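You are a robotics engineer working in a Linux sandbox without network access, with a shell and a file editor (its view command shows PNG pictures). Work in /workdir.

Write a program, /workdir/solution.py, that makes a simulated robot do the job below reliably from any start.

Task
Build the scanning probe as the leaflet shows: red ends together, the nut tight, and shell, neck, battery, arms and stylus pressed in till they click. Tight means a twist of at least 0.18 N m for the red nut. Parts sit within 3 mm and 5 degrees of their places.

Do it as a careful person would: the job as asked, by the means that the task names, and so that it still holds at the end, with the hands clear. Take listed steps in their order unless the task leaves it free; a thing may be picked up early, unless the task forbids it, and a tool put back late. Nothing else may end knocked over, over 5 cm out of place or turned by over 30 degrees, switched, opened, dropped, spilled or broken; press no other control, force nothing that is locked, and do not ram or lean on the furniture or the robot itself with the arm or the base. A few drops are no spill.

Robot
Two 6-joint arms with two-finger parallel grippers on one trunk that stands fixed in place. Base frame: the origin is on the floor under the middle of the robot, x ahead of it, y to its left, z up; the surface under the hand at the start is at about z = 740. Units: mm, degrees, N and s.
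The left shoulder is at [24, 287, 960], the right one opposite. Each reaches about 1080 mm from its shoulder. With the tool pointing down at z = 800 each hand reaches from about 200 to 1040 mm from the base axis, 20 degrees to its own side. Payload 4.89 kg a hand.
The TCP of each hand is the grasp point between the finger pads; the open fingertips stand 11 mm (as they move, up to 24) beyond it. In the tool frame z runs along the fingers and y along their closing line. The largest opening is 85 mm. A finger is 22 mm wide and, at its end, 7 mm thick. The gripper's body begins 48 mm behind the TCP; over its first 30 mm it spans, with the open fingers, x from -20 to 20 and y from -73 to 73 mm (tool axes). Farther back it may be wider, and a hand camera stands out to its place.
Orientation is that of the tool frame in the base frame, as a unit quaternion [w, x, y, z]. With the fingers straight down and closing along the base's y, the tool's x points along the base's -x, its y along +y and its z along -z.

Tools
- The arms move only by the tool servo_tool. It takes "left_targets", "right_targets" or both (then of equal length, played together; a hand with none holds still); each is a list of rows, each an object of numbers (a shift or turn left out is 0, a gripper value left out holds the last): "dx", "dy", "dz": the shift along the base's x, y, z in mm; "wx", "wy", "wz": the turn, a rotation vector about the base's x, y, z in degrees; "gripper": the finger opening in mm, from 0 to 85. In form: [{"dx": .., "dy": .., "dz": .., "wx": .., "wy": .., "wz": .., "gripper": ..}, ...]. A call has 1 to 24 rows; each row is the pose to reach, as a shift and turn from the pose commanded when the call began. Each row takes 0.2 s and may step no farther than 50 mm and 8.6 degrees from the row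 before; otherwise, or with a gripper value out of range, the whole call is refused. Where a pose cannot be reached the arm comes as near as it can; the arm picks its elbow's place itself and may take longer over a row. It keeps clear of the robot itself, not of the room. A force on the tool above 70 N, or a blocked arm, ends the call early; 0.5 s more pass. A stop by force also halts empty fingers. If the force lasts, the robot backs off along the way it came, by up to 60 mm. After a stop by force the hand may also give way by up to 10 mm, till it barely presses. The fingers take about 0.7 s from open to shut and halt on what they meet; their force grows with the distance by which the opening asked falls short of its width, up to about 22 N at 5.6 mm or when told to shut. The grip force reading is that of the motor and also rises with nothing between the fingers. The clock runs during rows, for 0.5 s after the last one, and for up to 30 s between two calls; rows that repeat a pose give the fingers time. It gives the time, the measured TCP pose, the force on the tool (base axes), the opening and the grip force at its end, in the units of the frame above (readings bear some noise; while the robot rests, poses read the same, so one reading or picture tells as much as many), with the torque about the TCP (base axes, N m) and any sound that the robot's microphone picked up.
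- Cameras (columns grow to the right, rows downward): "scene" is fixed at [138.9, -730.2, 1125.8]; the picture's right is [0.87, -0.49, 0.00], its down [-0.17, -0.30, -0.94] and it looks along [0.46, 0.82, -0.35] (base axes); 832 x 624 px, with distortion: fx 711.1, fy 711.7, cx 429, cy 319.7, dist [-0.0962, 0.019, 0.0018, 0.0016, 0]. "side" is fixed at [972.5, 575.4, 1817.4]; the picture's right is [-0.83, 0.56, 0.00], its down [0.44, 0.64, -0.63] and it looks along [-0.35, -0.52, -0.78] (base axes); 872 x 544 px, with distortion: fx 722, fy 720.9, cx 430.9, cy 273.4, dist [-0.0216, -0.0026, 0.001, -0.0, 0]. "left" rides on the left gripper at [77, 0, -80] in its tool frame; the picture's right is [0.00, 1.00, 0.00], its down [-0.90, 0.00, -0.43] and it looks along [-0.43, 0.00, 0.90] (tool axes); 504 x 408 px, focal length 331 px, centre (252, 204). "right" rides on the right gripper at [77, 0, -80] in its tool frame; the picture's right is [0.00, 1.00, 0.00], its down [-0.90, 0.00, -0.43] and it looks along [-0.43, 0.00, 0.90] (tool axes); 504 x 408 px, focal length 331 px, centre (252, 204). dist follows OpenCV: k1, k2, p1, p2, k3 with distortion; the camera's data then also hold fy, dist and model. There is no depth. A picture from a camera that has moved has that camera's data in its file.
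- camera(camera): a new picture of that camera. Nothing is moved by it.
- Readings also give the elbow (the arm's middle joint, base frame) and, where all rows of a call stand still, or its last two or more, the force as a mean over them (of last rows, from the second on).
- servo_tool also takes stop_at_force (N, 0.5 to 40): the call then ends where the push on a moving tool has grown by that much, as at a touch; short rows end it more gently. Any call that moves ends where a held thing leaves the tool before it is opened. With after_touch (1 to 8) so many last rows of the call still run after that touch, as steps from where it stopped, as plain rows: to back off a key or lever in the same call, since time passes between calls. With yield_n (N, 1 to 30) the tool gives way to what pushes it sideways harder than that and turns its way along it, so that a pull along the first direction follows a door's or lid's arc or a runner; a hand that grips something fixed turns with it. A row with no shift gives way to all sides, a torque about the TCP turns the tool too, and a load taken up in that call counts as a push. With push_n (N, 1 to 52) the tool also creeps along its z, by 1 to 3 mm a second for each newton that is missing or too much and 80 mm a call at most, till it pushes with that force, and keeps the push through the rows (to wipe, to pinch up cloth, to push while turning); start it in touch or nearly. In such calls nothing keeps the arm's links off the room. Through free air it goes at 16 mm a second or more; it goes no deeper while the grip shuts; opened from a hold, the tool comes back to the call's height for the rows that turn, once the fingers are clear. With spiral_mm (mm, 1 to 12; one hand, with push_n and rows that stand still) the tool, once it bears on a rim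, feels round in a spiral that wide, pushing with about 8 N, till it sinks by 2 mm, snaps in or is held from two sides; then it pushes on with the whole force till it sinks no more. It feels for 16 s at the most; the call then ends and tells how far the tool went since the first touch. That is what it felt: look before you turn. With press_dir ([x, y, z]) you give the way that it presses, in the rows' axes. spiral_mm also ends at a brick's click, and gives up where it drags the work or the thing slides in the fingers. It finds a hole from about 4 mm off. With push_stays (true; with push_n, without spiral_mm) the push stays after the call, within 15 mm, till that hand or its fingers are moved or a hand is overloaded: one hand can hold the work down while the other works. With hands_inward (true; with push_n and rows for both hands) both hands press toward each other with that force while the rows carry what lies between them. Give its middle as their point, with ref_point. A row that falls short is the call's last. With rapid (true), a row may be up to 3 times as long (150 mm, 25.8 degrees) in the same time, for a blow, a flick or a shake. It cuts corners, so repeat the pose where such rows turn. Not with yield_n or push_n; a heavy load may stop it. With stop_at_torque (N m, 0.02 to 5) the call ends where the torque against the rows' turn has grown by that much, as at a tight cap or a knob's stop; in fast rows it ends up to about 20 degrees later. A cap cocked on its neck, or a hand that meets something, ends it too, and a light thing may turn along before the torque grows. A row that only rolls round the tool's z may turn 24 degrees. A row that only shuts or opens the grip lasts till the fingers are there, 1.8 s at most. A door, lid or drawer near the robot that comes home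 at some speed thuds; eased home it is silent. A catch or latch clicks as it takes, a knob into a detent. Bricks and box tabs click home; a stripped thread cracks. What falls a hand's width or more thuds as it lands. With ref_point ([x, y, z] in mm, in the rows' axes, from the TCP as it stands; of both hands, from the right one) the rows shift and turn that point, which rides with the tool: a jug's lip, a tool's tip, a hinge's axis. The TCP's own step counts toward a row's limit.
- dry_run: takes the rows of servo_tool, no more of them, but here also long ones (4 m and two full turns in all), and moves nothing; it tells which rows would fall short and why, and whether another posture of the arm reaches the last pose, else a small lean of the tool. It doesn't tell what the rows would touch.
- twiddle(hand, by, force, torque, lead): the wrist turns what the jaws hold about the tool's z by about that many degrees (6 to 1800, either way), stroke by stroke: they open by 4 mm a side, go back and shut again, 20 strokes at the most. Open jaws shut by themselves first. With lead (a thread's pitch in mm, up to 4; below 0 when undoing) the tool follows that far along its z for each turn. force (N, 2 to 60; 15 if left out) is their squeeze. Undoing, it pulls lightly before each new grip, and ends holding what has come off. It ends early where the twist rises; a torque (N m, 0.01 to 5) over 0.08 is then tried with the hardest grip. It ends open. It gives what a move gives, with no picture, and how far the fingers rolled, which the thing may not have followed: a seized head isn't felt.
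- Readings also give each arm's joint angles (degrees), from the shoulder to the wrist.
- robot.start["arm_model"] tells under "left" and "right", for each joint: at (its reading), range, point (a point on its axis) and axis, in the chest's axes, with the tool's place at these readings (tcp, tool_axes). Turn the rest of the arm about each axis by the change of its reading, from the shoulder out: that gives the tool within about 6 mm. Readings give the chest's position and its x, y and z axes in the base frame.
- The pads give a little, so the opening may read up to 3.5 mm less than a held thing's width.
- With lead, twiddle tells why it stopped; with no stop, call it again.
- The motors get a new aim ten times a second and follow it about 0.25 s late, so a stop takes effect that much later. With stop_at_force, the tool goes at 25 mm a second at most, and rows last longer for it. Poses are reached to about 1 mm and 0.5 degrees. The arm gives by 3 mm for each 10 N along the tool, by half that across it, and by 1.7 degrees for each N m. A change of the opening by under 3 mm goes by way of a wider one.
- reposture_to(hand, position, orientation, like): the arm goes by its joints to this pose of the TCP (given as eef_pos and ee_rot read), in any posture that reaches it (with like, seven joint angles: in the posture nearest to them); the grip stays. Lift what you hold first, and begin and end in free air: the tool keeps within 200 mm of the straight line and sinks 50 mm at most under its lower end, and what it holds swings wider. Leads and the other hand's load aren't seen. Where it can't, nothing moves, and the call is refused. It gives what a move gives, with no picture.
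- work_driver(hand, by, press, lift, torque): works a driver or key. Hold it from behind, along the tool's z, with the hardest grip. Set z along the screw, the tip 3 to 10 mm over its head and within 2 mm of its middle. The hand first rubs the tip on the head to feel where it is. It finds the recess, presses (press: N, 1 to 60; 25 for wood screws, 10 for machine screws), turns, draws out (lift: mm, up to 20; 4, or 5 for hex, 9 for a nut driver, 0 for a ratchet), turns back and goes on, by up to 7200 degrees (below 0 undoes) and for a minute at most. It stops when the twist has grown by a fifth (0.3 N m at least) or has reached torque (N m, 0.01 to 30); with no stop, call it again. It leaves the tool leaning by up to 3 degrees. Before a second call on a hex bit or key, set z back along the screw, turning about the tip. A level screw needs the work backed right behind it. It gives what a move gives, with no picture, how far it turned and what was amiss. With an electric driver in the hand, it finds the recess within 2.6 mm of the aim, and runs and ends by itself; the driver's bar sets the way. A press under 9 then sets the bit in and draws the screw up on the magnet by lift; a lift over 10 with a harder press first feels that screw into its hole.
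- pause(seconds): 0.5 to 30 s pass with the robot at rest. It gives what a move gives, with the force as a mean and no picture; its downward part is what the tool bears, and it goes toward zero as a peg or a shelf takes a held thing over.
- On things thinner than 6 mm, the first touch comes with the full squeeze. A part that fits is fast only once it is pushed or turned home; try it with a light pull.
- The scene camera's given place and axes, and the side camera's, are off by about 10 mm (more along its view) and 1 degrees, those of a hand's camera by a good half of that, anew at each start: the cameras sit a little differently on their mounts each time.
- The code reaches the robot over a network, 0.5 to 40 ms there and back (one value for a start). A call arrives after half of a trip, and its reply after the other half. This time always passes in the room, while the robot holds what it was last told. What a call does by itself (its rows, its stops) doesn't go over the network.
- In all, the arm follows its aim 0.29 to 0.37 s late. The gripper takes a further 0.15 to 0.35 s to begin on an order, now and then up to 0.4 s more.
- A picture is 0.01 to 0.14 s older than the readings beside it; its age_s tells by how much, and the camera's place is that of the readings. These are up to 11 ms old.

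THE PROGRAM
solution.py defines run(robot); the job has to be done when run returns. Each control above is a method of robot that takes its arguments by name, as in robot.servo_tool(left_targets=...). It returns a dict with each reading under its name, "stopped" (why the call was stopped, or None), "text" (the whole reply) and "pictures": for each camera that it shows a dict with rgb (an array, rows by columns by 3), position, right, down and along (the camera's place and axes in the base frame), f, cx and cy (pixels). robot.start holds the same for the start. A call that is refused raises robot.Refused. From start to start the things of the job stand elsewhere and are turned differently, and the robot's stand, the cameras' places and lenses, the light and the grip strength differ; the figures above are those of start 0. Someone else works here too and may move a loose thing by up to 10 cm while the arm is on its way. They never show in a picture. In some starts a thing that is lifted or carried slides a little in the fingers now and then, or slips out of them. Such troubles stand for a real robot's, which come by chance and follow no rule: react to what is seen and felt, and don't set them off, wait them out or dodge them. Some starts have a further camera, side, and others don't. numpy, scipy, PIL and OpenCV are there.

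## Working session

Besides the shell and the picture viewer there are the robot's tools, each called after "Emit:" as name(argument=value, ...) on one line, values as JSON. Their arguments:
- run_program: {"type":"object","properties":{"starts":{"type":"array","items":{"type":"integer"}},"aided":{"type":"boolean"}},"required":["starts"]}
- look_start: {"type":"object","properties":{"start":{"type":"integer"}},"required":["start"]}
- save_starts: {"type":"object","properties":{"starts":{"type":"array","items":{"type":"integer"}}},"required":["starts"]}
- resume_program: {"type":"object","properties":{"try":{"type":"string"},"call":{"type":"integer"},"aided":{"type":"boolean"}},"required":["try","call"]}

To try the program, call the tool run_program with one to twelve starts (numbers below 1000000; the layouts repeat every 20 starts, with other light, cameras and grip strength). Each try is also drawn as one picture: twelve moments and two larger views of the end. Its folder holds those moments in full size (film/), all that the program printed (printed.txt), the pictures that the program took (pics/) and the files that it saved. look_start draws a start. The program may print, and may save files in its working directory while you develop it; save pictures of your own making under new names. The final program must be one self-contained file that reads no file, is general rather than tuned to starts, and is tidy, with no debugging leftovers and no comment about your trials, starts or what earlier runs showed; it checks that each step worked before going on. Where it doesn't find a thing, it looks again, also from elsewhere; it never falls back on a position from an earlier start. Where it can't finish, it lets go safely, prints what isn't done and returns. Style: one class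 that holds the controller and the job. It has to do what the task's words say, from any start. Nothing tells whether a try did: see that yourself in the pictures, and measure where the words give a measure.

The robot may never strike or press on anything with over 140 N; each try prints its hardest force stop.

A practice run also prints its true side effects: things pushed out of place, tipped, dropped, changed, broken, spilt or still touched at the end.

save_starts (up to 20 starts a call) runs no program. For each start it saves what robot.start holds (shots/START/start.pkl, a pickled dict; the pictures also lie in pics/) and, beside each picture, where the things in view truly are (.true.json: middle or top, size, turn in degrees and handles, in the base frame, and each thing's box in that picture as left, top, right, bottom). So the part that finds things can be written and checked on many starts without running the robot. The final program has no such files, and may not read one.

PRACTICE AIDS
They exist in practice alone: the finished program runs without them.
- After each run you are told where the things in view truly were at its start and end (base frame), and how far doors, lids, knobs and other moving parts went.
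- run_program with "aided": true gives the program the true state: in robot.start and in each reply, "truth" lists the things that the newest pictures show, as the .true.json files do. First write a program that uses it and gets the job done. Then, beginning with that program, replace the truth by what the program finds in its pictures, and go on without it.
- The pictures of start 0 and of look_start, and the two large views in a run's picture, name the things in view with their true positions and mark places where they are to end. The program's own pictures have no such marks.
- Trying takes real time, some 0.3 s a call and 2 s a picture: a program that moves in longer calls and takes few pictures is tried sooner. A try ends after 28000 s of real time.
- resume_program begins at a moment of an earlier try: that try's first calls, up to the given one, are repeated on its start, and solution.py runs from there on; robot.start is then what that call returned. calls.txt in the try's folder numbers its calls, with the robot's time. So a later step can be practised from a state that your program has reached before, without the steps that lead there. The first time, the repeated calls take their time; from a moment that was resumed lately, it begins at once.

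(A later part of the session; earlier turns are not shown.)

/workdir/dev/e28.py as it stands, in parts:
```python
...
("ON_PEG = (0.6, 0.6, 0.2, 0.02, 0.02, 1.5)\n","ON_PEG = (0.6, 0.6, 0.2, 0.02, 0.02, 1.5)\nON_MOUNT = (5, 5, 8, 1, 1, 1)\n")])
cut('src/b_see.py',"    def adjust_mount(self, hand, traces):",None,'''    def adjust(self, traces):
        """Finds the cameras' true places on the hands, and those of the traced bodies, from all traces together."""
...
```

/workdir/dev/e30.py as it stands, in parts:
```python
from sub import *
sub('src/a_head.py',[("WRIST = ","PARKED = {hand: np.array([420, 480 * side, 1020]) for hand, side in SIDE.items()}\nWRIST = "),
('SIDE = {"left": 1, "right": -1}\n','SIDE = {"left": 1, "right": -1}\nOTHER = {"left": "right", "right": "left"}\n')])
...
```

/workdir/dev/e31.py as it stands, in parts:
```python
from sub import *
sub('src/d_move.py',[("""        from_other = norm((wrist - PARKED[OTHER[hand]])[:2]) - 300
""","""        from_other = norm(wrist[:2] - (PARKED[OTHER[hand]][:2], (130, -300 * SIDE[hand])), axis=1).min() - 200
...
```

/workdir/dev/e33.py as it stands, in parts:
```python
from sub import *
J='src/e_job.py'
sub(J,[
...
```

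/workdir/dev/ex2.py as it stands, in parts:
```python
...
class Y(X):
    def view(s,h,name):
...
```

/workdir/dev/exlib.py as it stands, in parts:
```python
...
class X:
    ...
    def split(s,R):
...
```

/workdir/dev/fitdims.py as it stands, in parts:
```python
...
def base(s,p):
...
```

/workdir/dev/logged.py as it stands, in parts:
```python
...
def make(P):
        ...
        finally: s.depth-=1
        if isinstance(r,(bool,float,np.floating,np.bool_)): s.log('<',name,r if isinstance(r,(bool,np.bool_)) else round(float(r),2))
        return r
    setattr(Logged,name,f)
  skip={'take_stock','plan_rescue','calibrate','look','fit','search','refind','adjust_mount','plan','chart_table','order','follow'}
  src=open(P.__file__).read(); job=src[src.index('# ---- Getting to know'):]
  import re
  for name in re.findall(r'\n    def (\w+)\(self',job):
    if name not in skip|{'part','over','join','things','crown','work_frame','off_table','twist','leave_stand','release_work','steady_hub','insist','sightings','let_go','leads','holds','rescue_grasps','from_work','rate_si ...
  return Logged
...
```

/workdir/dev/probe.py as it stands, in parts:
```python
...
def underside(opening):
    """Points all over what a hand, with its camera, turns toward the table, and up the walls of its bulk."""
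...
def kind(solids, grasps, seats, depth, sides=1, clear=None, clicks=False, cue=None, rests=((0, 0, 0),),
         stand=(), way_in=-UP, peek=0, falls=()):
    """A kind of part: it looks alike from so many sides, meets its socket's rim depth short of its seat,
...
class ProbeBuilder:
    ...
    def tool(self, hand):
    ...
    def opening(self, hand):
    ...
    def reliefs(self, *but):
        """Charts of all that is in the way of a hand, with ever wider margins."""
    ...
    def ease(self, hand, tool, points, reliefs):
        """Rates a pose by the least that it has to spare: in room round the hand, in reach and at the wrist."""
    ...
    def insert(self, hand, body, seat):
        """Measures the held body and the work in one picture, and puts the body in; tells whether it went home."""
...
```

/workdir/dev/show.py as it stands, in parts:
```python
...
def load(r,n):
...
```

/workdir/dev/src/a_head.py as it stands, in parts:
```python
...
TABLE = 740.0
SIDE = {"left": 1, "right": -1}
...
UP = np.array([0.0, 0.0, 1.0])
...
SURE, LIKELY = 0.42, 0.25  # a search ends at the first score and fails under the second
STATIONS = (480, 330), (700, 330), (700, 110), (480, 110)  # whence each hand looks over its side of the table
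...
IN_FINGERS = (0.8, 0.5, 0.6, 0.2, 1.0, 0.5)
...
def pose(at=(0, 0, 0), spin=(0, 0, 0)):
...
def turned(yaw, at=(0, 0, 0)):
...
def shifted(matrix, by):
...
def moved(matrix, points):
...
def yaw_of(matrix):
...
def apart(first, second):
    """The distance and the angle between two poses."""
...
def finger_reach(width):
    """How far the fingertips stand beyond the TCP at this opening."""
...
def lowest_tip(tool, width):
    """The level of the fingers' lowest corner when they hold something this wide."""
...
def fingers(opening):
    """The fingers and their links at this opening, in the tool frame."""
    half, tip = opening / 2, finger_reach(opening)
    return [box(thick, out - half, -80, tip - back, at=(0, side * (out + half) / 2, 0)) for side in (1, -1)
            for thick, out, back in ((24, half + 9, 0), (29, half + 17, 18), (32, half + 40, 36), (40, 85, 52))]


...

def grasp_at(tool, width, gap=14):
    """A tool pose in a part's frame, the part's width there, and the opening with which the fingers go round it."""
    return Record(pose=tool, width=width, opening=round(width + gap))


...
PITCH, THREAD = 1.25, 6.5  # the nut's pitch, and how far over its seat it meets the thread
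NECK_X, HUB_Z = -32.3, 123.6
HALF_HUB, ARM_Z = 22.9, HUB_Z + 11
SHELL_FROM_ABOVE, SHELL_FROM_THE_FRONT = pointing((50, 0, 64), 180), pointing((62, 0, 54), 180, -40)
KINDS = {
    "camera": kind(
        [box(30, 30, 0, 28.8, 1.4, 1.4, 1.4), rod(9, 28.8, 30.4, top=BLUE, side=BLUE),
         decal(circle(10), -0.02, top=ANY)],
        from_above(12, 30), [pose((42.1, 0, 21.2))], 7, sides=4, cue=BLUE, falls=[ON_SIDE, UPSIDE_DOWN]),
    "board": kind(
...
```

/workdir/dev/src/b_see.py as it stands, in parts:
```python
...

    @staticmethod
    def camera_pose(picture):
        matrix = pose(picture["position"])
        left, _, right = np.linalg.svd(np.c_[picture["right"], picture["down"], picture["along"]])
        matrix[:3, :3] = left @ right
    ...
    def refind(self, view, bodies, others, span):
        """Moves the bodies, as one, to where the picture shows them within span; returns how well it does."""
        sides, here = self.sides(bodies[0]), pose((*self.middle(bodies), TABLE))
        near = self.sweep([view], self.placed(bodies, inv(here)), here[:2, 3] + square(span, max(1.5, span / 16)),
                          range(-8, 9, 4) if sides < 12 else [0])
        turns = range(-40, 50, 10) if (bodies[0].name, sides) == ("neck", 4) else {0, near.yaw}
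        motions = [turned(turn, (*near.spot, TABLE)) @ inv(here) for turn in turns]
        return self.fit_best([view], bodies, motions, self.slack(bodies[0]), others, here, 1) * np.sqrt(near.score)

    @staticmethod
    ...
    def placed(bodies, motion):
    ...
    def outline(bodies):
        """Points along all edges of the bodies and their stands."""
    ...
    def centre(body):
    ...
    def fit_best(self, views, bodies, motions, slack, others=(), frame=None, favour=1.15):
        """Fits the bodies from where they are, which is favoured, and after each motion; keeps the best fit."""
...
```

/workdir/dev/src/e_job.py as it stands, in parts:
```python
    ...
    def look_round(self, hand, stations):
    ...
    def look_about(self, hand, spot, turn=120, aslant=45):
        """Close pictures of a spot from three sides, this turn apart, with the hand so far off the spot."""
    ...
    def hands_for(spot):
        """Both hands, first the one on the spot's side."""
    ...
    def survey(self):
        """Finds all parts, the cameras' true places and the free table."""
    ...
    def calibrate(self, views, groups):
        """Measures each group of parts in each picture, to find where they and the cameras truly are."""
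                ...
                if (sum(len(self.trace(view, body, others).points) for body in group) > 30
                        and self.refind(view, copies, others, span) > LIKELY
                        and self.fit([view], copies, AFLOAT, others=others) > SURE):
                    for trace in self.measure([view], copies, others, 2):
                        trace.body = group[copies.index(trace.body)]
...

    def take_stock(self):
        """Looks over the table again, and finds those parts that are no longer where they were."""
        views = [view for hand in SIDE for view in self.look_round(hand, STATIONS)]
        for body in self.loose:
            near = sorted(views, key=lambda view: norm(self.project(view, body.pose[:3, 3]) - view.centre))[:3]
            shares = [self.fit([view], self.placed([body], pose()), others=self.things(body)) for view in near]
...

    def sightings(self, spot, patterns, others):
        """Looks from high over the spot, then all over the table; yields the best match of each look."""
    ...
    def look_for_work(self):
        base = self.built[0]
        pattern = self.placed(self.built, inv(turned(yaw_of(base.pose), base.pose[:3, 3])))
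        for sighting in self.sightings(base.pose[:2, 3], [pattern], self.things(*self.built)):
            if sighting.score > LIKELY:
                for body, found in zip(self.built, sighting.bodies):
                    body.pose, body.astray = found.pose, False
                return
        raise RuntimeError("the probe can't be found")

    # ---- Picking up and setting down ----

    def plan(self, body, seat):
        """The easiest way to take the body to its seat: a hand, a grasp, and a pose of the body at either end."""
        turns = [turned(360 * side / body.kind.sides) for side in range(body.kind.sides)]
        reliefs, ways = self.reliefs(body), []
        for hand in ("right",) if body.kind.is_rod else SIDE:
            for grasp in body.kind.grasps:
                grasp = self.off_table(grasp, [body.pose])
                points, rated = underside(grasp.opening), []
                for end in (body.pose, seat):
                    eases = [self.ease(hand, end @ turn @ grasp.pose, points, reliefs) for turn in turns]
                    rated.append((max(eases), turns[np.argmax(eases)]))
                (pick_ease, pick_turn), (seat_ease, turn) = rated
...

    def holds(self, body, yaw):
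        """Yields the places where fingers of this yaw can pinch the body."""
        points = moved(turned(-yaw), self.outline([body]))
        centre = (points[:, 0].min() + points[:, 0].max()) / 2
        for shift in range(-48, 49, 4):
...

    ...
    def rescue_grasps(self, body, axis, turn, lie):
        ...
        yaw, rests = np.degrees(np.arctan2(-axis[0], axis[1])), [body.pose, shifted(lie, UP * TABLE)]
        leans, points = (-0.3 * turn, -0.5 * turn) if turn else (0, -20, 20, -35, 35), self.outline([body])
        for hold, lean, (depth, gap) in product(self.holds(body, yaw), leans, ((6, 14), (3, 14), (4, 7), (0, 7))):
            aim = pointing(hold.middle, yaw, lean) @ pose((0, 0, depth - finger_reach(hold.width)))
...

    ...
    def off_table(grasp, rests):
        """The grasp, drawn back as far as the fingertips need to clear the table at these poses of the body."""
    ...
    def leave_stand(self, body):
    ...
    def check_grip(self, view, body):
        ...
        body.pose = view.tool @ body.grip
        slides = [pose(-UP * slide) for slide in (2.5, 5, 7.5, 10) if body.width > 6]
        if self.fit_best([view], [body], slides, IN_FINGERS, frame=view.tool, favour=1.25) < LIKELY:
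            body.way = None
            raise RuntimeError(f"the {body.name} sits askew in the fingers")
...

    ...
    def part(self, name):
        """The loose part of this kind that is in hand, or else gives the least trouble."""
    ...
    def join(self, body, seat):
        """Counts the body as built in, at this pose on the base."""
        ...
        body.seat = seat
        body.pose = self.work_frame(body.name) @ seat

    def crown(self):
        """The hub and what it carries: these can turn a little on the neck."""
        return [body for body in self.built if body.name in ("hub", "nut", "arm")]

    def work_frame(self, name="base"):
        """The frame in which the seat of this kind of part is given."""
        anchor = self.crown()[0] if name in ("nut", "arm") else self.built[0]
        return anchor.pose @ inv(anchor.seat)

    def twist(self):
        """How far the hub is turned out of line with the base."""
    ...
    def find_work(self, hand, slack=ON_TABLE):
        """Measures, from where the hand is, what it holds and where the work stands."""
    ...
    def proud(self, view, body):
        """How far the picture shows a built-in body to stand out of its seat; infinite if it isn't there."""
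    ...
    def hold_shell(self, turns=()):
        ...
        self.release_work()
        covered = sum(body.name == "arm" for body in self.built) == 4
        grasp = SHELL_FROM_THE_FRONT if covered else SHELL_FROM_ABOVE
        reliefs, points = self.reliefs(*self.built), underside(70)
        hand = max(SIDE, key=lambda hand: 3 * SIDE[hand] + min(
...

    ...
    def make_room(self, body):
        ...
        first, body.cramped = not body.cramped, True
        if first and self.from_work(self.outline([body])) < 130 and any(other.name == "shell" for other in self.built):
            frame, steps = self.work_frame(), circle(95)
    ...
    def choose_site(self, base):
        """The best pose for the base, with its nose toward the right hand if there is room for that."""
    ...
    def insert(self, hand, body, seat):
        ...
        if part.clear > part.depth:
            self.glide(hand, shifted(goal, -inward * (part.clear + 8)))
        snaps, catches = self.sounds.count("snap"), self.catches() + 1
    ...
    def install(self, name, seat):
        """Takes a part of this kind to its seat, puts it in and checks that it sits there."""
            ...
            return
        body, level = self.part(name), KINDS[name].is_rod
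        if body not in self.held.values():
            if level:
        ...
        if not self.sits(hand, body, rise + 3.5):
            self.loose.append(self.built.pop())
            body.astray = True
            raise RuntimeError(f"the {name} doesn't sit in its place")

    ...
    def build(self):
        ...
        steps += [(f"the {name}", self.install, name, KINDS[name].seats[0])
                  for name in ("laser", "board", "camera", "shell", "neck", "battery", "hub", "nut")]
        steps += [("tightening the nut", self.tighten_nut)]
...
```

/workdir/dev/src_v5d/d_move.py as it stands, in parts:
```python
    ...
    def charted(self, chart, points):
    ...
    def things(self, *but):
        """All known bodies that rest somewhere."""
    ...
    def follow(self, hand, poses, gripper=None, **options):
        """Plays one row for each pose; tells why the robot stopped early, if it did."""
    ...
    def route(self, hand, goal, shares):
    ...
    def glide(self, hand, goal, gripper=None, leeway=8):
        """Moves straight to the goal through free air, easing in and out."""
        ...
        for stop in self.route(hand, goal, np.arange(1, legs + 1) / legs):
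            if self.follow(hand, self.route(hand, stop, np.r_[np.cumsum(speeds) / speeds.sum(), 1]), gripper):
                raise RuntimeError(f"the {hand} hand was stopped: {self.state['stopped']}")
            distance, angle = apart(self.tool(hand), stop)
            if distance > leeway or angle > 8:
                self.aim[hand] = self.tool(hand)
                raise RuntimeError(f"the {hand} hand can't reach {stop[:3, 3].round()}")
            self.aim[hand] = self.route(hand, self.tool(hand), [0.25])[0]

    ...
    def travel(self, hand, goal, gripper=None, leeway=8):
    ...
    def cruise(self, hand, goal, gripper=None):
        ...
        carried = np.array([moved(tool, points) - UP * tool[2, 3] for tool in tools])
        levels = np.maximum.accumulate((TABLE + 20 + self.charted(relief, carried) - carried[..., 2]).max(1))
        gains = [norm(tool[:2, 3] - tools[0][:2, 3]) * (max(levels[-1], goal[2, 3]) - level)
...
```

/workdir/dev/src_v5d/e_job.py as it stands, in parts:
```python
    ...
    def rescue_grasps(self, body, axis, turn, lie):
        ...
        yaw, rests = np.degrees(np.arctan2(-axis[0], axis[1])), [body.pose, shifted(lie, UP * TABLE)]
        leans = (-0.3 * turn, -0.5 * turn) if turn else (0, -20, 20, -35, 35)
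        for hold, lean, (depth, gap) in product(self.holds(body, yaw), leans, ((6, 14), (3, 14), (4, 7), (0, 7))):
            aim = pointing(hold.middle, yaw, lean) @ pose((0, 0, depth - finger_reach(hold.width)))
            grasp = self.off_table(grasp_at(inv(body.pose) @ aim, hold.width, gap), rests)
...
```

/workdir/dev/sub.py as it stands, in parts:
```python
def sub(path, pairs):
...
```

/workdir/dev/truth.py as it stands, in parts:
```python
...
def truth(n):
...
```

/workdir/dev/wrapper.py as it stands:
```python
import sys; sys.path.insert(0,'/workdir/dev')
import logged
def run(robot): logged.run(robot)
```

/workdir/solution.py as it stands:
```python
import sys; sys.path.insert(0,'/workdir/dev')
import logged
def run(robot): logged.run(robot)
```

```bash
cd /workdir/dev; cat brief.sh dr.sh; cat ../runs/030_start163/printed.txt; grep -n "install shell" ../runs/030_start163/log.txt | head; ./brief.sh 030_start163 225 420 | cut -c1-210 | head -120
```

```text
#!/bin/sh
# brief.sh run from_time to_time : log without motion lines
awk -v a=$2 -v b=$3 '$1+0>=a && $1+0<=b' /workdir/runs/$1/log.txt | grep -v '^ *[0-9.]* *\. [lr] .*[0-9] $' | grep -v "> look_round\|> check_grip\|> free_place\|> find_work\|> proud\|< proud\|> mend\|> press\|> feel_in\|force=[0-9.]*$" | sed 's/  */ /g' | cut -c1-${4:-150}
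#!/bin/sh
grep -E "TRIAL [a-z]|RESULT|make_out|rescue|DROP|TRUTH|take_stock|< take False|^ *[0-9.]+ +! (pick_up|look_for|set_down|put_aside|recover|withdraw|take)" /workdir/runs/$1/log.txt | awk -v a=${2:-100} -v b=${3:-9999} '$1+0>=a && $1+0<=b' | sed 's/  */ /g; s/\[ /[/g; s/ \]/]/g; s/\. / /g; s/target //; s/RuntimeError//' | cut -c1-140
Mishap: the left hand can't reach [490.  69. 846.].
Mishap: the shell has slipped.
Mishap: the probe isn't where it was.
Mishap: the probe can't be found.
Mishap: the probe can't be found.
Mishap: the probe can't be found.
Mishap: the probe can't be found.
Mishap: the probe can't be found.
Mishap: the probe can't be found.
Mishap: the probe can't be found.
Mishap: the probe can't be found.
Mishap: the probe can't be found.
Mishap: the probe can't be found.
Mishap: the probe can't be found.
Not done: the shell, the neck, the battery, the hub, the nut, tightening the nut, the arm, the arm, the arm, the arm, the stylus.
t 1295.8 real 1846 built 4 {'thud': 1} twist 0.0
249: 218.0   > install shell
282: 249.6   > install shell
407: 338.2   > install shell
 225.9 LOOK 26 left
 225.9 refind 26 shell 0.72 [828.5 367.7 740. ] y98.1 d [-0.1 -0.9 -0. ] [ 0. -0. 0.]
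 225.9 < approach True
 225.9 > take shell 3.5
 235.1 < take True
 245.4 > insert left shell
 246.8 TRUTH scanner shell [560. 61. 814.] -90.0 tilt 0
 246.8 LOOK 27 left
 246.8 fit 27 shell 1 0.26 [560.4 70.1 798.1] y-89.8 d [ 0.5 0.8 -10.3] [-0. 0.6 0.1]
 246.8 fit 27 base 4 0.75 [490.4 69.5 740. ] y-90.4 d [-0.1 -0.2 -0. ] [-0. -0. -0.3]
 248.8 ! insert RuntimeError("the left hand can't reach [490. 69. 846.]")
 248.8 ! install RuntimeError("the left hand can't reach [490. 69. 846.]")
 248.8 > recover 
 249.6 > install shell
 252.7 > insert left shell
 254.1 TRUTH scanner base [481. 69. 755.] -93.0 tilt 0
 254.1 TRUTH laser module [480. 112. 778.] 169.0 tilt 18
 254.1 TRUTH camera module [479. 26. 776.] 87.0 tilt 0
 254.1 TRUTH circuit board [482. 69. 781.] -93.0 tilt 18
 254.1 TRUTH scanner shell [558. 60. 820.] -90.0 tilt 1
 254.1 LOOK 28 left
 254.1 fit 28 shell 1 0.49 [558.4 67.6 792.7] y-90.3 d [ 0.2 -1.6 -11.9] [ 0. -0.3 -0.1]
 254.1 fit 28 base 4 0.25 [490.3 69. 740. ] y-89.8 d [-0.1 -0.5 -0. ] [0. 0. 0.6]
 254.1 refind 28 base 0.30 [477.9 68.8 740. ] y-88.4 d [ 0.1 -12.4 -0. ] [0. 0. 1.3]
 254.1 fit 28 base 4 0.37 [477.9 68.8 740. ] y-88.4 d [-12.3 -0.1 -0. ] [0. 0. 1.3]
 257.9 . l [474.8 70. 855.5] [ -0.8 -0.2 -88.7] n12 gNone err [-2.4 -0.2 35.4] 0.9 F [-0.6 0.5 2. ] T [-0.01, 0.11, 0.01] w 56.3 force=6.0 stopped in 
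 259.3 < insert False
 259.3 > insert left shell
 260.9 . l [549.2 72. 863.5] [ 1.1 -0.1 -88.2] n5 gNone err [ 2. -0.2 -1.3] 1.0 F [-0.5 -1.1 -0.9] T [-0.01, 0.01, 0.03] w 56.3 heard: thud
 260.9 TRUTH circuit board [174. 145. 48.] 42.0 tilt 90
 260.9 TRUTH scanner shell [550. 63. 835.] -88.0 tilt 1
 260.9 LOOK 29 left
 260.9 fit 29 shell 1 0.61 [550.8 70.7 806.9] y-88.0 d [-0.1 -0.1 -0.8] [0. 0.3 0.2]
 260.9 fit 29 base 4 0.30 [477.8 68.9 740. ] y-88.3 d [-0.2 0.1 -0. ] [ 0. -0. 0.1]
 260.9 refind 29 base 0.13 [476.9 69.3 740. ] y-87.5 d [-0.4 -0.8 -0. ] [-0. 0. 0.8]
 260.9 fit 29 base 4 0.30 [477.7 69. 740. ] y-88.2 d [-0.1 0. -0. ] [ 0. -0. 0.]
 269.6 . l [478. 70.3 815.2] [ 1. -0. -88.1] n4 gNone err [ 0.9 -0.5 4.8] 1.1 F [ 0. 0.1 -0.5] T [0.04, 0.01, -0.04] w 56.3 force=5.4 stopped in row 3
 270.9 . l [478.1 70.3 815.2] [ 0.8 -0. -88.1] n5 gNone err [ 0.1 -0.1 4.9] 0.2 F [ 0.9 0.4 -0.2] T [-0.01, -0.01, -0.01] w 56.3 force=8.7 stopped in 
 272.3 . l [478.3 70.3 815.2] [ 0.8 -0. -88.1] n5 gNone err [ 0.1 -0.1 5.7] 0.0 F [-0.2 0.2 1. ] T [0.03, -0.01, 0.02] w 56.3 force=10.7 stopped in ro
 273.9 . l [478.3 70.3 815.2] [ 0.8 -0. -88.1] n6 gNone err [ 0. -0.1 6.1] 0.0 F [-0.1 0.8 -0.1] T [-0.01, 0.03, -0.01] w 56.3 force=11.8 stopped in r
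 273.9 < press 2.61
 277.1 < insert False
 277.1 > put_aside left
 277.1 > set_down left
 286.2 . l [828. 366.7 869.2] [ 0. -0.6 98.1] n15 gNone err [-0.4 0.7 -0.6] 0.2 F [0.2 0.6 0.3] T [0.01, 0.01, 0.04] w 0.0 stopped in row 15 (left han
 286.2 ! set_down RuntimeError('the shell has slipped')
 286.2 ! put_aside RuntimeError('the shell has slipped')
 286.2 ! install RuntimeError('the shell has slipped')
 286.2 > recover 
 287.0 > take_stock
 292.7 TRUTH scanner shell [898. 349. 765.] 100.0 tilt 179
 292.7 LOOK 30 left
 295.2 LOOK 31 left
 297.7 LOOK 32 left
 300.2 LOOK 33 left
 305.3 LOOK 34 right
 307.8 LOOK 35 right
 310.4 LOOK 36 right
 312.9 LOOK 37 right
 312.9 fit 31 shell 1 0.10 [826.2 368.6 812.6] y100.2 d [ 0.4 0.9 -0. ] [0. 0. 2.]
 312.9 fit 32 shell 1 0.20 [828.3 368.6 812.6] y98.9 d [ 0. -1.1 0. ] [0. 0. 0.6]
 312.9 fit 30 shell 1 0.00 [827.2 368.4 812.6] y98.3 d [-0. 0. 0.] [-0. 0. -0.]
 312.9 fit 36 stylus 1 0.73 [ 723.6 -185.6 764.2] y0.2 d [ 0.1 0.1 -0. ] [-0. -0. 0.1]
 312.9 fit 35 stylus 1 0.73 [ 723.4 -185.9 764.2] y0.4 d [-0.1 -0.2 -0. ] [-0. -0. 0.3]
 312.9 fit 37 stylus 1 0.70 [ 723.4 -186.3 764.2] y0.1 d [-0. -0.6 0. ] [ 0. -0. 0.]
 312.9 fit 36 arm 1 0.73 [847.6 -4.9 763.4] y-0.0 d [0.1 0.1 0. ] [-0. -0. 0.2]
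 312.9 fit 32 arm 1 0.79 [847. -4.8 763.4] y-0.4 d [-0.5 0.1 -0. ] [-0. -0. -0.2]
 312.9 fit 37 arm 1 0.63 [847. -5.3 763.4] y-0.0 d [-0.5 -0.4 -0. ] [-0. -0. 0.2]
 312.9 fit 36 arm 1 0.77 [847.4 -55.1 763.4] y-0.4 d [-0.1 -0.2 0. ] [-0. -0. -0.4]
 312.9 fit 32 arm 1 0.68 [846.8 -54.6 763.4] y-0.2 d [-0.8 0.3 -0. ] [-0. -0. -0.3]
 312.9 fit 35 arm 1 0.83 [847.3 -55.6 763.4] y-0.2 d [-0.3 -0.8 0. ] [-0. -0. -0.2]
 312.9 fit 36 arm 1 0.77 [ 847.4 -105.9 763.4] y0.0 d [ 0. 0.2 -0. ] [ 0. -0. 0.1]
 312.9 fit 32 arm 1 0.74 [ 847. -105.2 763.4] y0.2 d [-0.4 0.8 -0. ] [ 0. -0. 0.4]
 312.9 fit 35 arm 1 0.75 [ 847.1 -106.2 763.4] y0.3 d [-0.3 -0.1 -0. ] [ 0. -0. 0.4]
 312.9 fit 36 arm 1 0.76 [ 847.5 -156. 763.4] y-0.1 d [ 0.1 -0.1 -0. ] [ 0. -0. -0.1]
 312.9 fit 35 arm 1 0.69 [ 847.3 -155.6 763.4] y0.6 d [-0.1 0.2 -0. ] [ 0. -0. 0.6]
 312.9 fit 32 arm 1 0.82 [ 846.9 -155. 763.4] y0.2 d [-0.5 0.9 -0. ] [0. 0. 0.2]
 312.9 fit 32 nut 1 0.75 [773.6 87.6 740. ] y5.7 d [-0.4 0.7 -0. ] [ 0. -0. 0.4]
 312.9 fit 36 nut 1 0.76 [774.1 86.8 740. ] y5.6 d [ 0.1 -0.1 -0. ] [-0. 0. 0.3]
 312.9 fit 33 nut 1 0.74 [774. 87.3 740. ] y5.3 d [ 0. 0.4 -0. ] [0. 0. 0.]
 312.9 fit 32 hub 1 0.76 [685.7 137.3 740. ] y41.4 d [-0.5 0.8 -0. ] [-0. 0. 0.2]
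 312.9 fit 33 hub 1 0.83 [686.8 137.1 740. ] y41.2 d [ 0.2 -0.1 0. ] [-0. -0. 0.]
 312.9 fit 31 hub 1 0.77 [686.1 137.5 740. ] y41.4 d [-0. 0.6 -0. ] [-0. -0. 0.3]
 312.9 fit 33 battery 1 0.76 [536.7 191.7 740. ] y25.1 d [ 0.2 -0.4 0. ] [-0. -0. -0.1]
 312.9 fit 30 battery 1 0.65 [536.8 192.1 740. ] y25.2 d [ 0.5 -0.1 0. ] [-0. 0. 0.1]
 312.9 fit 32 battery 1 0.71 [535.9 191.9 740. ] y24.4 d [-0.5 0.1 0. ] [ 0. 0. -0.8]
 312.9 fit 32 neck 1 0.76 [901.4 206.4 740. ] y-15.2 d [-0.9 0.4 -0. ] [ 0. -0. 0.]
 312.9 fit 31 neck 1 0.75 [901.2 206.2 740. ] y-15.2 d [-1. 0.2 -0. ] [ 0. -0. 0.1]
 312.9 fit 36 neck 1 0.23 [901.9 205.9 740. ] y-15.2 d [-0.3 -0. -0. ] [-0. -0. 0.1]
 312.9 > look_for shell
 319.7 LOOK 38 left
 319.7 search shell 0.22 [903.6 343.1 740. ] y102.4 up [-0. -0. 1.]
 319.7 search shell 0.38 [876.1 338.1 767.7] y101.5 up [-0. 1. -0.]
 319.7 search shell 0.31 [920.3 346.2 767.7] y99.5 up [ 0. -1. 0.]
 319.7 search shell 0.04 [930.5 253.3 809.8] y117.6 up [ 1. 0. -0.]
 319.7 search shell 0.76 [898.3 341.8 791.5] y101.4 up [-0. 0. -1.]
 319.7 > look_about left
 329.2 LOOK 39 left
 333.7 LOOK 40 left
 338.2 LOOK 41 left
 338.2 make_out shell [898.3 347.7] 0.40 [899. 342.4 790.6] y100.5 up [-0. -0. -1.]
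 338.2 > install shell
 338.2 > pick_up shell
 338.2 rescue shell left 241.6 [899. 342.4 790.6] y100.5 up [-0. -0. -1.] -> [ 1. 0. -0.] at [898.3 346.3 763.8] [-27. -79.5] w 55 69
 338.2 > approach shell 0.1
 355.4 LOOK 42 left
 355.4 refind 42 shell 0.59 [898.6 343.5 790.6] y100.5 d [ 1.1 -0.2 -0. ] [-0. -0. -0.]
 355.4 < approach True
 355.4 > take shell 7
 364.3 < take True
 364.3 > set_down left
 383.8 . l [658.8 -28.6 832.1] [ 0.1 65.2 80.5] n7 gNone err [ 0.5 0.8 10.9] 0.5 F [0.4 0.3 0.1] T [-0.01, 0.03, -0.02] w 56.1 force=6.0 stopped in ro
 387.3 > look_for shell
 397.4 TRUTH scanner shell [656. -44. 818.] -100.0 tilt 90
 397.4 LOOK 43 right
 397.4 search shell 0.15 [760.6 -21.7 740. ] y-168.2 up [ 0. -0. 1.]
 397.4 search shell 0.13 [752.4 -66.7 767.7] y-174.4 up [ 0. 1. -0.]
 397.4 search shell 0.10 [753.2 -4.9 767.7] y-162.6 up [ 0. -1. -0.]
 397.4 search shell 0.79 [660.9 -18.2 809.8] y-48.4 up [ 1. 0. -0.]
 397.4 search shell 0.12 [747.5 -38.9 791.5] y-176.9 up [ 0. 0. -1.]
```

```bash
cd /workdir/dev; cat sub.py show.py t_sty.py | head -90; cp -r src src_v5e; cat > e34.py <<'EOF'
from sub import *
sub('src/a_head.py',[
("""            for thick, out, back in ((24, half + 9, 0), (29, half + 17, 18), (32, half + 40, 36), (40, 85, 52))]""",
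"""            for thick, out, back in steps]"""),
("""    half, tip = opening / 2, finger_reach(opening)
""","""    half, tip = opening / 2, finger_reach(opening)
    steps = (24, half + 8, 0), (18, half + 15, 6), (29, half + 17, 18), (32, half + 40, 36), (40, half / 4 + 66, 52)
"""),
("def grasp_at(tool, width, gap=14):","def grasp_at(tool, width, gap=10):"),
("""NECK_X, HUB_Z = -32.3, 123.6
""","""MODULES = "laser", "board", "camera"
NECK_X, HUB_Z = -32.3, 123.6
"""),
])
sub('src/b_see.py',[
("""        turns = range(-40, 50, 10) if (bodies[0].name, sides) == ("neck", 4) else {0, near.yaw}
""","""        turns = range(-40, 50, 10) if (bodies[0].name, sides) == ("neck", 4) else {0, near.yaw}
        if [body.name for body in bodies] == ["base"]:
            turns |= {turn + 180 for turn in turns}
"""),
])
sub('src/d_move.py',[
("""(TABLE + 20 + self.charted(relief, carried)""","""(TABLE + 25 + self.charted(relief, carried)"""),
("""            if self.follow(hand, self.route(hand, stop, np.r_[np.cumsum(speeds) / speeds.sum(), 1]), gripper):
                raise RuntimeError(f"the {hand} hand was stopped: {self.state['stopped']}")
            distance, angle = apart(self.tool(hand), stop)
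            if distance > leeway or angle > 8:
                self.aim[hand] = self.tool(hand)
                raise RuntimeError(f"the {hand} hand can't reach {stop[:3, 3].round()}")
""","""            stopped = self.follow(hand, self.route(hand, stop, np.r_[np.cumsum(speeds) / speeds.sum(), 1]), gripper)
            distance, angle = apart(self.tool(hand), stop)
            if stopped or distance > leeway or angle > 8:
                self.aim[hand] = self.tool(hand)
                raise RuntimeError(f"the {hand} hand didn't get to {stop[:3, 3].round()}")
"""),
])
sub('src/e_job.py',[
("""                        and self.refind(view, copies, others, span) > LIKELY
""","""                        and self.refind(view, copies, others, span) > LIKELY
                        and apart(copies[0].pose, group[0].pose)[1] < 90
"""),
("""        views = [view for hand in SIDE for view in self.look_round(hand, STATIONS)]
        for body in self.loose:
""","""        self.check_modules()
        views = [view for hand in SIDE for view in self.look_round(hand, STATIONS)]
        for body in self.loose:
"""),
("""        base = self.built[0]
        pattern = self.placed(self.built, inv(turned(yaw_of(base.pose), base.pose[:3, 3])))
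        for sighting in self.sightings(base.pose[:2, 3], [pattern], self.things(*self.built)):
            if sighting.score > LIKELY:
                for body, found in zip(self.built, sighting.bodies):
                    body.pose, body.astray = found.pose, False
                return
        raise RuntimeError("the probe can't be found")
""","""        base = self.built[0]
        pattern = self.placed(self.built, inv(turned(yaw_of(base.pose), base.pose[:3, 3])))
        patterns = [pattern] if self.has("shell") else [pattern, pattern[:1]]
        for sighting in self.sightings(base.pose[:2, 3], patterns, self.things(*self.built)):
            if sighting.score > LIKELY:
                motion = sighting.bodies[0].pose @ inv(base.pose)
                for body in self.built:
                    body.pose, body.astray = motion @ body.pose, False
                return
        raise RuntimeError("the probe can't be found")

    def check_modules(self):
        \"\"\"Looks whether a mishap has knocked a module out of the base while that is open.\"\"\"
        if self.built[1:] and not self.has("shell"):
            spot = self.built[0].pose[:2, 3]
            hand = self.hands_for(spot)[0]
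            views = self.look_about(hand, spot)
            self.find_work(hand)
            for body in self.built[1:]:
                if np.median([self.proud(view, body) for view in views]) > 3.5:
                    self.disjoin(body)
"""),
("""        points = moved(turned(-yaw), self.outline([body]))
        centre""","""        points = moved(turned(-yaw), points)
        centre"""),
("""    def holds(self, body, yaw):
        \"\"\"Yields the places where fingers of this yaw can pinch the body.\"\"\"
""","""    @staticmethod
    def holds(points, yaw):
        \"\"\"Yields the places where fingers of this yaw can pinch a thing with these points.\"\"\"
"""),
("""        leans, points = (-0.3 * turn, -0.5 * turn) if turn else (0, -20, 20, -35, 35), self.outline([body])
        for hold, lean, (depth, gap) in product(self.holds(body, yaw), leans,""",
"""        leans = (-0.3 * turn, -0.5 * turn) if turn else (0, -20, 20, -35, 35)
        points = self.outline([self.body(body.name, body.pose)])
        for hold, lean, (depth, gap) in product(self.holds(points, yaw), leans,"""),
("""        slides = [pose(-UP * slide) for slide in (2.5, 5, 7.5, 10) if body.width > 6]
        if self.fit_best([view], [body], slides, IN_FINGERS, frame=view.tool, favour=1.25) < LIKELY:
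""","""        between = self.outline([body])[:, 2].max() - lowest_tip(view.tool, body.width)
        slides = [pose(-UP * slide) for slide in np.arange(2.5, between, 2.5) if body.width > 6]
        if self.fit_best([view], [body], slides, IN_FINGERS, frame=view.tool, favour=1.25) < 0.35:
"""),
("""        body.pose = self.work_frame(body.name) @ seat

""","""        body.pose = self.work_frame(body.name) @ seat

    def disjoin(self, body):
        self.built = [other for other in self.built if other is not body]
        self.loose.append(body)
        body.astray = True

    def has(self, name):
        \"\"\"How many parts of this kind are built in.\"\"\"
        return sum(body.name == name for body in self.built)

"""),
("""        covered = sum(body.name == "arm" for body in self.built) == 4
        grasp = SHELL_FROM_THE_FRONT if covered else SHELL_FROM_ABOVE
""","""        grasp = SHELL_FROM_THE_FRONT if self.has("arm") == 4 else SHELL_FROM_ABOVE
"""),
("""< 130 and any(other.name == "shell" for other in self.built):""","""< 130 and self.has("shell"):"""),
("""            self.glide(hand, shifted(goal, -inward * (part.clear + 8)))""","""            self.travel(hand, shifted(goal, -inward * (part.clear + 8)))"""),
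("""        body, level = self.part(name), KINDS[name].is_rod
""","""        for module in MODULES if name == "shell" else ():
            self.install(module, KINDS[module].seats[0])
        body, level = self.part(name), KINDS[name].is_rod
"""),
("""            self.loose.append(self.built.pop())
            body.astray = True
""","""            self.disjoin(body)
"""),
("""                  for name in ("laser", "board", "camera", "shell", "neck", "battery", "hub", "nut")]""",
"""                  for name in (*MODULES, "shell", "neck", "battery", "hub", "nut")]"""),
])
EOF
python3 e34.py; grep -n "keep_hold" src/*.py
```

```text
def sub(path, pairs):
    s=open(path).read()
    for a,b in pairs:
        assert s.count(a)==1,(path,a,s.count(a))
        s=s.replace(a,b)
    open(path,'w').write(s)
def cut(path,start,end,new):
    s=open(path).read(); assert s.count(start)==1,(start,s.count(start)); i=s.index(start); j=s.index(end,i+len(start)) if end else len(s)
    open(path,'w').write(s[:i]+new+s[j:])
"""show.py out run n n ... : pictures with the model drawn as it was believed AFTER that picture (or before, with 'b')."""
import sys,pickle,os; sys.path.insert(0,'/workdir/dev'); from probe import *
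def rundir(r):
    import glob; return sorted(glob.glob(f'/workdir/runs/{r}*'))[0]
def load(r,n):
    d=pickle.load(open(f'{rundir(r)}/v{n:03d}.pkl','rb')); st=pickle.load(open(f'{rundir(r)}/start.pkl','rb'))
    b=ProbeBuilder(Record(start=st)); b.state=d['state']; b.mount=d['mount']; b.mount_error=d['err']; b.tint=d['tint']
    def B(x):
        o=b.body(x[0],x[1],x[2]); o.grip=x[3]; return o
    b.loose=[B(x) for x in d['loose']]; b.built=[B(x) for x in d['built']]
    v=b.view_of(d['hand'],d['picture']); v.rgb=d['picture']['rgb']; v.truth=d['truth']
    if int(r[:3])<20: v.camera=b.camera_pose(d['picture']); v.tool=v.fingers.pose=v.camera@inv(b.mount[v.hand])
    for h,x in d['held'].items():
        o=next(o for o in b.loose+b.built if o.name==x[0] and np.allclose(o.pose,x[1])); b.held[h]=o; o.pose=b.tool(h)@o.grip
    return b,v
def draw(b,v,bodies=None,k=2,gain=1.0):
    im=cv2.resize(np.uint8(255*(v.rgb/255.)**gain),None,fx=k,fy=k,interpolation=cv2.INTER_CUBIC)[...,::-1].copy(); al=b.loose+b.built
    for o in al if bodies is None else bodies:
        t=b.trace(v,o,[x for x in al if x is not o])
        for p in t.pixels: cv2.circle(im,tuple(np.int32((p+0.5)*k)),0,(0,255,255) if any(o is x for x in b.held.values()) else (0,255,0),-1)
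    return im
def sheet(ims,out,cols=2):
    while len(ims)%cols: ims.append(np.zeros_like(ims[0]))
    cv2.imwrite(out,np.vstack([np.hstack(ims[i:i+cols]) for i in range(0,len(ims),cols)]))
if __name__=='__main__':
    ims=[]; a=sys.argv[2:]; k=float(os.environ.get('K',1.5))
    for x in a:
        r,n=x.split(':'); b,v=load(r,int(n)); im=draw(b,v,k=k,gain=0.75); cv2.putText(im,x,(5,20),0,0.6,(255,255,255),2); ims.append(im)
    sheet(ims,sys.argv[1],int(os.environ.get('C',2)))
import re,glob,numpy as np
for f in sorted(glob.glob('/workdir/runs/0[12]*_start*/log.txt')):
    L=open(f).read().split('\n'); ref=None
    for i,l in enumerate(L):
        m=re.search(r'refind \d+ stylus ([\d.]+) \[([^\]]*)\] y(\S+)',l)
        if m: ref=np.array(m[2].split(),float)
        if '> take stylus' in l and ref is not None and ref[2]>760:
            for k in L[i:i+6]:
                m=re.search(r'\. r +\[([^\]]*)\] \[([^\]]*)\] n1 g0 err \[([^\]]*)\].*T \[([^\]]*)\] w (\S+)',k)
                if m:
                    p=np.array(m[1].split(),float); print(f.split('/')[-2],ref,'hand',(p-ref).round(1),'abs x',round(p[0]%50,1),'z',p[2],'lean',m[2].split()[1],'T',m[4],'w',m[5]); break
src/e_job.py:669:    def recover(self, keep_hold):
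src/e_job.py:680:                if not (keep_hold and sound and body.way):
src/e_job.py:691:                    self.recover(keep_hold=attempt == 1)
src/e_job.py:701:        self.recover(keep_hold=False)
```

```bash
cd /workdir/dev; cat > e35.py <<'EOF'
from sub import *
sub('src/d_move.py',[
("""                self.aim[hand] = self.tool(hand)
                raise RuntimeError(f"the {hand} hand didn't""","""                self.aim[hand] = self.tool(hand)
                if self.held[hand]:
                    self.held[hand].way = None
                raise RuntimeError(f"the {hand} hand didn't"""),
])
EOF
python3 e35.py; sh mk.sh; sed -i "s/'from_work','rate_sites','cluster'}/'from_work','rate_sites','cluster','has'}/" logged.py
cat > t_grip.py <<'EOF'
"""check_grip over all stored in-hand views: new result against the truth."""
from show import *
import glob,re
from multiprocessing import Pool
np.set_printoptions(precision=1,suppress=True,linewidth=200)
def job(r):
    out=[]
    for f in sorted(glob.glob(r+'/v*.pkl')):
        d=pickle.load(open(f,'rb'))
        if d['hand'] not in d['held']: continue
        try: b,v=load(r.split('/')[-1],int(f[-7:-4]))
        except Exception as e: continue
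        body=b.held[v.hand]; body.width=b.opening(v.hand); g=body.pose.copy()
        between=b.outline([body])[:,2].max()-lowest_tip(v.tool,body.width)
        slides=[pose(-UP*s) for s in np.arange(2.5,between,2.5) if body.width>6]
        sh=b.fit_best([v],[body],slides,IN_FINGERS,frame=v.tool,favour=1.25)
        mid=b.centre(body); ts=[t for t in v.truth if dict(battery='grey').get(body.name,body.name) in t['name'] and 'carton' not in t['name']]
        t=min(ts,key=lambda t:np.linalg.norm(t['centre']-mid)) if ts else None
        out.append((r.split('/')[-1],int(f[-7:-4]),body.name,sh,body.pose[2,3]-g[2,3],(t['centre']-mid) if t else np.zeros(3),len(slides)))
    return out
if __name__=='__main__':
    runs=[r for r in sorted(glob.glob('/workdir/runs/0[23]*_start*')) if int(r.split('/')[-1][:3])>=26]
    R=sum(Pool(os.cpu_count()).map(job,runs),[])
    for k in KINDS:
        X=[x for x in R if x[2]==k]
        if X: print(k,len(X),'share',np.round(np.percentile([x[3] for x in X],[0,5,50]),2).tolist(),'dz truth',np.percentile([x[5][2] for x in X],[0,5,50,95,100]),'n',X[0][6])
    for x in R:
        if x[3]<0.48 or abs(x[4])>2: print(x[:3],round(x[3],2),round(x[4],1),x[5])
EOF
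nproc; OMP_NUM_THREADS=1 python3 t_grip.py
```

```text
2
camera 27 share [0.7, 0.77, 0.89] dz truth [-0.9 -0.9 -0.3  0.3  0.4] n 7
board 14 share [0.49, 0.5, 0.65] dz truth [-4.7 -2.3 -0.7 -0.3 -0.2] n 0
shell 26 share [0.39, 0.47, 0.58] dz truth [-0.8 -0.7  0.2  2.   2.7] n 14
stylus 17 share [0.65, 0.65, 0.81] dz truth [-1.  -1.  -0.4  0.3  0.4] n 5
arm 56 share [0.22, 0.53, 0.63] dz truth [-44.   -1.5  -0.8  -0.2  -0.1] n 7
nut 14 share [0.87, 0.87, 0.88] dz truth [-1.1 -1.  -0.3  0.1  0.1] n 5
laser 14 share [0.72, 0.72, 0.76] dz truth [-1.  -0.8 -0.2  0.3  0.3] n 7
hub 15 share [0.73, 0.73, 0.8] dz truth [-0.9 -0.8 -0.2  0.   0.1] n 6
battery 15 share [0.8, 0.8, 0.85] dz truth [-1.6 -1.3 -0.8 -0.2 -0.2] n 6
neck 16 share [0.6, 0.63, 0.71] dz truth [-0.7 -0.6 -0.   0.2  0.3] n 13
('026_start9005', 18, 'shell') 0.61 -15.7 [ 0.5 -0.5 -0.2]
('026_start9016', 18, 'shell') 0.48 -0.4 [ 0.3 -0.1 -0. ]
('027_start9036', 21, 'arm') 0.25 -17.7 [ 16.3  -2.9 -26.6]
('028_start9024', 121, 'arm') 0.22 0.0 [ 11.   -4.5 -44. ]
('029_start156', 27, 'shell') 0.39 -0.4 [ 0.4 -0.2  0.7]
('029_start157', 27, 'shell') 0.46 -0.4 [-0.3 -0.3  0.8]
('030_start163', 24, 'camera') 0.84 -4.5 [ 0.4 -0.   0.4]
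('030_start163', 27, 'shell') 0.61 -20.5 [ 0.5 -0.3  0.3]
('030_start163', 28, 'shell') 0.56 -13.3 [-0.2 -0.3  2.7]
('030_start163', 53, 'shell') 0.61 -21.1 [ 1.  -0.9 -0.7]
('030_start163', 54, 'shell') 0.61 -13.5 [ 0.6 -0.8  0.3]
```

```bash
cd /workdir/dev; sed -i 's/favour=1.25) < 0.35:/favour=1.25) < 0.3:/' src/e_job.py; sh mk.sh; cat > t_plan.py <<'EOF'
"""Ease of the plain plan for each part over the layouts, from the state after the survey."""
from show import *
import glob,re
from multiprocessing import Pool
np.set_printoptions(precision=1,suppress=True,linewidth=200)
def job(r):
    name=r.split('/')[-1]
    try: b,v=load(name,15)
    except Exception as e: return name,repr(e)
    if len(b.loose)<14: return name,'few %d'%len(b.loose)
    b.held=dict.fromkeys(SIDE)
    base=b.part('base'); site=b.choose_site(base); out=[]
    w=b.plan(base,site); out.append(f"base {w.hand[0]}{w.ease:.0f}{'' if w.open else '!'}")
    base.pose=w.seat; b.join(base,pose())
    for n in (*MODULES,'shell','neck','battery','hub','nut'):
        body=b.part(n); seat=KINDS[n].seats[0]; w=b.plan(body,b.work_frame(n)@seat); out.append(f"{n} {w.hand[0]}{w.ease:.0f}{'' if w.open else '!'}")
        b.leave_stand(body); b.join(body,seat@w.turn)
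    for n in ('arm',)*4+('stylus',):
        body=b.part(n); r=b.reliefs(body); g=b.off_table(body.kind.grasps[0],[body.pose]); e=b.ease('right',body.pose@g.pose,underside(g.opening),r); out.append(f"{n[0]}{e:.0f}"); b.leave_stand(body); b.loose=[o for o in b.loose if o is not body]
    return name,' '.join(out)
if __name__=='__main__':
    runs={}
    for r in sorted(glob.glob('/workdir/runs/0[123]*_start*')):
        n=int(r.split('start')[-1])
        if os.path.exists(r+'/v015.pkl') and int(r.split('/')[-1][:3])>=15: runs[n%20]=r
    for k,x in zip(sorted(runs),Pool(2).map(job,[runs[k] for k in sorted(runs)])): print(k,*x)
EOF
OMP_NUM_THREADS=1 python3 t_plan.py
```

```text
0 030_start160 base r33 laser r33 board r15 camera r33 shell r21 neck r32 battery r33 hub r35 nut r23 a10 a10 a10 a25 s25
1 030_start161 base r-10! laser r32 board r15 camera r33 shell r19 neck r34 battery r30 hub r34 nut r23 a10 a10 a10 a25 s25
2 030_start162 base r22 laser r30 board l11 camera r28 shell r21 neck r33 battery l-1 hub r34 nut r23 a10 a10 a10 a25 s25
3 030_start163 base r33 laser l24 board l8 camera l-2 shell l8 neck l19 battery r30 hub r31 nut r22 a10 a10 a10 a25 s25
4 030_start164 base r33 laser r35 board r16 camera r33 shell r21 neck r34 battery r31 hub r34 nut r23 a10 a10 a10 a25 s25
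5 030_start165 base r29 laser r33 board l11 camera r24 shell l11 neck r34 battery r31 hub r34 nut r22 a10 a10 a10 a25 s25
6 021_start6006 base l6 laser r33 board l8 camera l-2 shell r20 neck r34 battery r11 hub r35 nut r23 a10 a10 a10 a25 s25
7 017_start5007 base r33 laser r33 board r16 camera r30 shell r21 neck r33 battery r33 hub r35 nut r23 a10 a10 a10 a25 s25
8 023_start7008 base r33 laser l24 board r16 camera r29 shell l6 neck r35 battery r32 hub r34 nut r22 a10 a10 a10 a25 s25
9 017_start5009 base r33 laser r32 board r16 camera r24 shell r20 neck r34 battery r33 hub r15 nut r23 a10 a10 a10 a25 s11
10 025_start5010 base r31 laser r31 board r15 camera r33 shell r21 neck r34 battery r32 hub r34 nut r23 a10 a10 a10 a25 s25
11 025_start5011 base r-49 laser r33 board r16 camera r32 shell l-19 neck r34 battery r31 hub r34 nut r23 a10 a10 a10 a25 s25
12 025_start5012 base r31 laser r32 board l8 camera l-2 shell l8 neck l19 battery r29 hub r35 nut r22 a10 a10 a10 a25 s25
13 025_start5013 base r21 laser r35 board r16 camera r33 shell l8 neck r33 battery r33 hub r35 nut r23 a10 a10 a10 a25 s25
14 029_start5014 base r-25 laser l24 board r16 camera r33 shell r14 neck r34 battery r29 hub r34 nut r23 a10 a10 a10 a25 s25
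15 029_start5015 base r-11 laser r26 board r11 camera r5 shell l8 neck r34 battery r33 hub l7 nut r22 a10 a10 a10 a25 s25
16 029_start156 base r30 laser r34 board r11 camera r33 shell l8 neck r34 battery l-3 hub r34 nut r23 a10 a10 a10 a25 s25
17 029_start157 base r31 laser l24 board l8 camera l-2 shell l8 neck r33 battery r12 hub r34 nut r23 a10 a10 a10 a25 s25
18 030_start158 base r29 laser r23 board r16 camera r32 shell r20 neck r34 battery r33 hub r34 nut r22 a10 a10 a10 a25 s6
19 030_start159 base r31 laser r33 board l13 camera r18 shell l19 neck r32 battery l10 hub r34 nut r22 a10 a10 a10 a25 s21
```

```bash
cd /workdir/dev; sed -i 's/    b.held=dict.fromkeys(SIDE)/    b.held=dict.fromkeys(SIDE); import cv2; ch=cv2.imread(r+"\/chart.png"); b.fixtures=np.float32(ch[...,1]); b.open_table=np.float32(ch[...,2])/' t_plan.py; OMP_NUM_THREADS=1 python3 t_plan.py; grep -h "plan base" ../runs/030_*/log.txt
```

```text
0 030_start160 base r34 laser l35 board l21 camera r35 shell r22 neck l34 battery r34 hub r34 nut l23 a10 a10 a10 a25 s25
1 030_start161 base l-9! laser l35 board l16 camera r33 shell l20 neck l34 battery l27 hub l28 nut l21 a10 a10 a10 a25 s25
2 030_start162 base l20 laser l35 board l17 camera l34 shell l21 neck l35 battery l33 hub l30 nut l23 a10 a10 a10 a25 s25
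3 030_start163 base l32 laser l35 board l16 camera l34 shell l21 neck l34 battery l28 hub l34 nut l23 a10 a10 a10 a25 s25
4 030_start164 base l32 laser r34 board l16 camera r34 shell r21 neck l34 battery r31 hub r34 nut l23 a10 a10 a10 a25 s25
5 030_start165 base l33 laser l35 board l23 camera l33 shell l21 neck r31 battery l33 hub l32 nut l23 a10 a10 a10 a25 s25
6 021_start6006 base l6 laser l35 board l22 camera l34 shell l22 neck l33 battery l34 hub r25 nut l23 a10 a10 a10 a25 s25
7 017_start5007 base l30 laser r33 board l16 camera l33 shell l22 neck l34 battery r34 hub r33 nut l22 a10 a10 a10 a25 s25
8 023_start7008 base l31 laser l35 board l17 camera l34 shell l21 neck l34 battery l33 hub r32 nut l23 a10 a10 a10 a25 s25
9 017_start5009 base l15 laser l35 board l16 camera l28 shell l20 neck l34 battery r33 hub r32 nut r21 a10 a10 a10 a25 s11
10 025_start5010 base l33 laser l35 board l17 camera r30 shell l21 neck l33 battery l33 hub l34 nut r17 a10 a10 a10 a25 s25
11 025_start5011 base l33 laser l34 board l16 camera l34 shell l22 neck r31 battery r31 hub l34 nut l23 a10 a10 a10 a25 s25
12 025_start5012 base l33 laser l35 board l17 camera l33 shell l21 neck l34 battery l33 hub l30 nut l23 a10 a10 a10 a25 s25
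13 025_start5013 base r21 laser l32 board l17 camera l33 shell l21 neck l34 battery r32 hub r31 nut r20 a10 a10 a10 a25 s25
14 029_start5014 base l31 laser l35 board l16 camera r33 shell l21 neck r31 battery l30 hub l34 nut l22 a10 a10 a10 a25 s25
15 029_start5015 base l33 laser l33 board l17 camera l34 shell l21 neck l34 battery l33 hub r30 nut l23 a10 a10 a10 a25 s25
16 029_start156 base l33 laser l35 board l17 camera l34 shell l22 neck l35 battery l32 hub r30 nut l23 a10 a10 a10 a25 s25
17 029_start157 base l34 laser l35 board l16 camera l34 shell l21 neck l34 battery l30 hub l33 nut l23 a10 a10 a10 a25 s25
18 030_start158 base l24 laser r23 board l22 camera l33 shell r22 neck l34 battery r33 hub r34 nut l23 a10 a10 a10 a25 s6
19 030_start159 base l33 laser l35 board l17 camera l33 shell l21 neck l34 battery l33 hub l35 nut l23 a10 a10 a10 a25 s21
  65.3     plan base left 23.8 [ 595.8 -119.8  740. ] y16.2 [630. -10. 740.] y-150.0
  66.4     plan base left 33.0 [534.5 139.1 740. ] y-102.1 [510. 190. 740.] y-90.0
  76.1     plan base right 33.6 [ 512.7 -147.5  740. ] y-105.2 [400.  20. 740.] y180.0
  66.3     plan base left 9.4 [597.   24.2 740. ] y-92.3 [400.  70. 740.] y-90.0
 105.8     plan base right 8.8 [597.5  24.1 740. ] y-92.3 [400.  70. 740.] y-90.0
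  72.6     plan base left 20.0 [483.4 -88.8 740. ] y-5.8 [410. 210. 740.] y-90.0
  67.8     plan base left 32.2 [589.5 -49.  740. ] y-103.0 [490.  70. 740.] y-90.0
  76.5     plan base left 31.7 [598.4 -39.8 740. ] y73.5 [570. -10. 740.] y-90.0
  67.7     plan base left 32.8 [458.  179.9 740. ] y-61.3 [460. 140. 740.] y-120.0
```

```bash
cd /workdir; cp dev/wrapper.py solution.py; awk 'length>120' dev/probe.py; python3 -c "import sys; sys.path.insert(0,'dev'); import probe"
```

```text
(no output)
```

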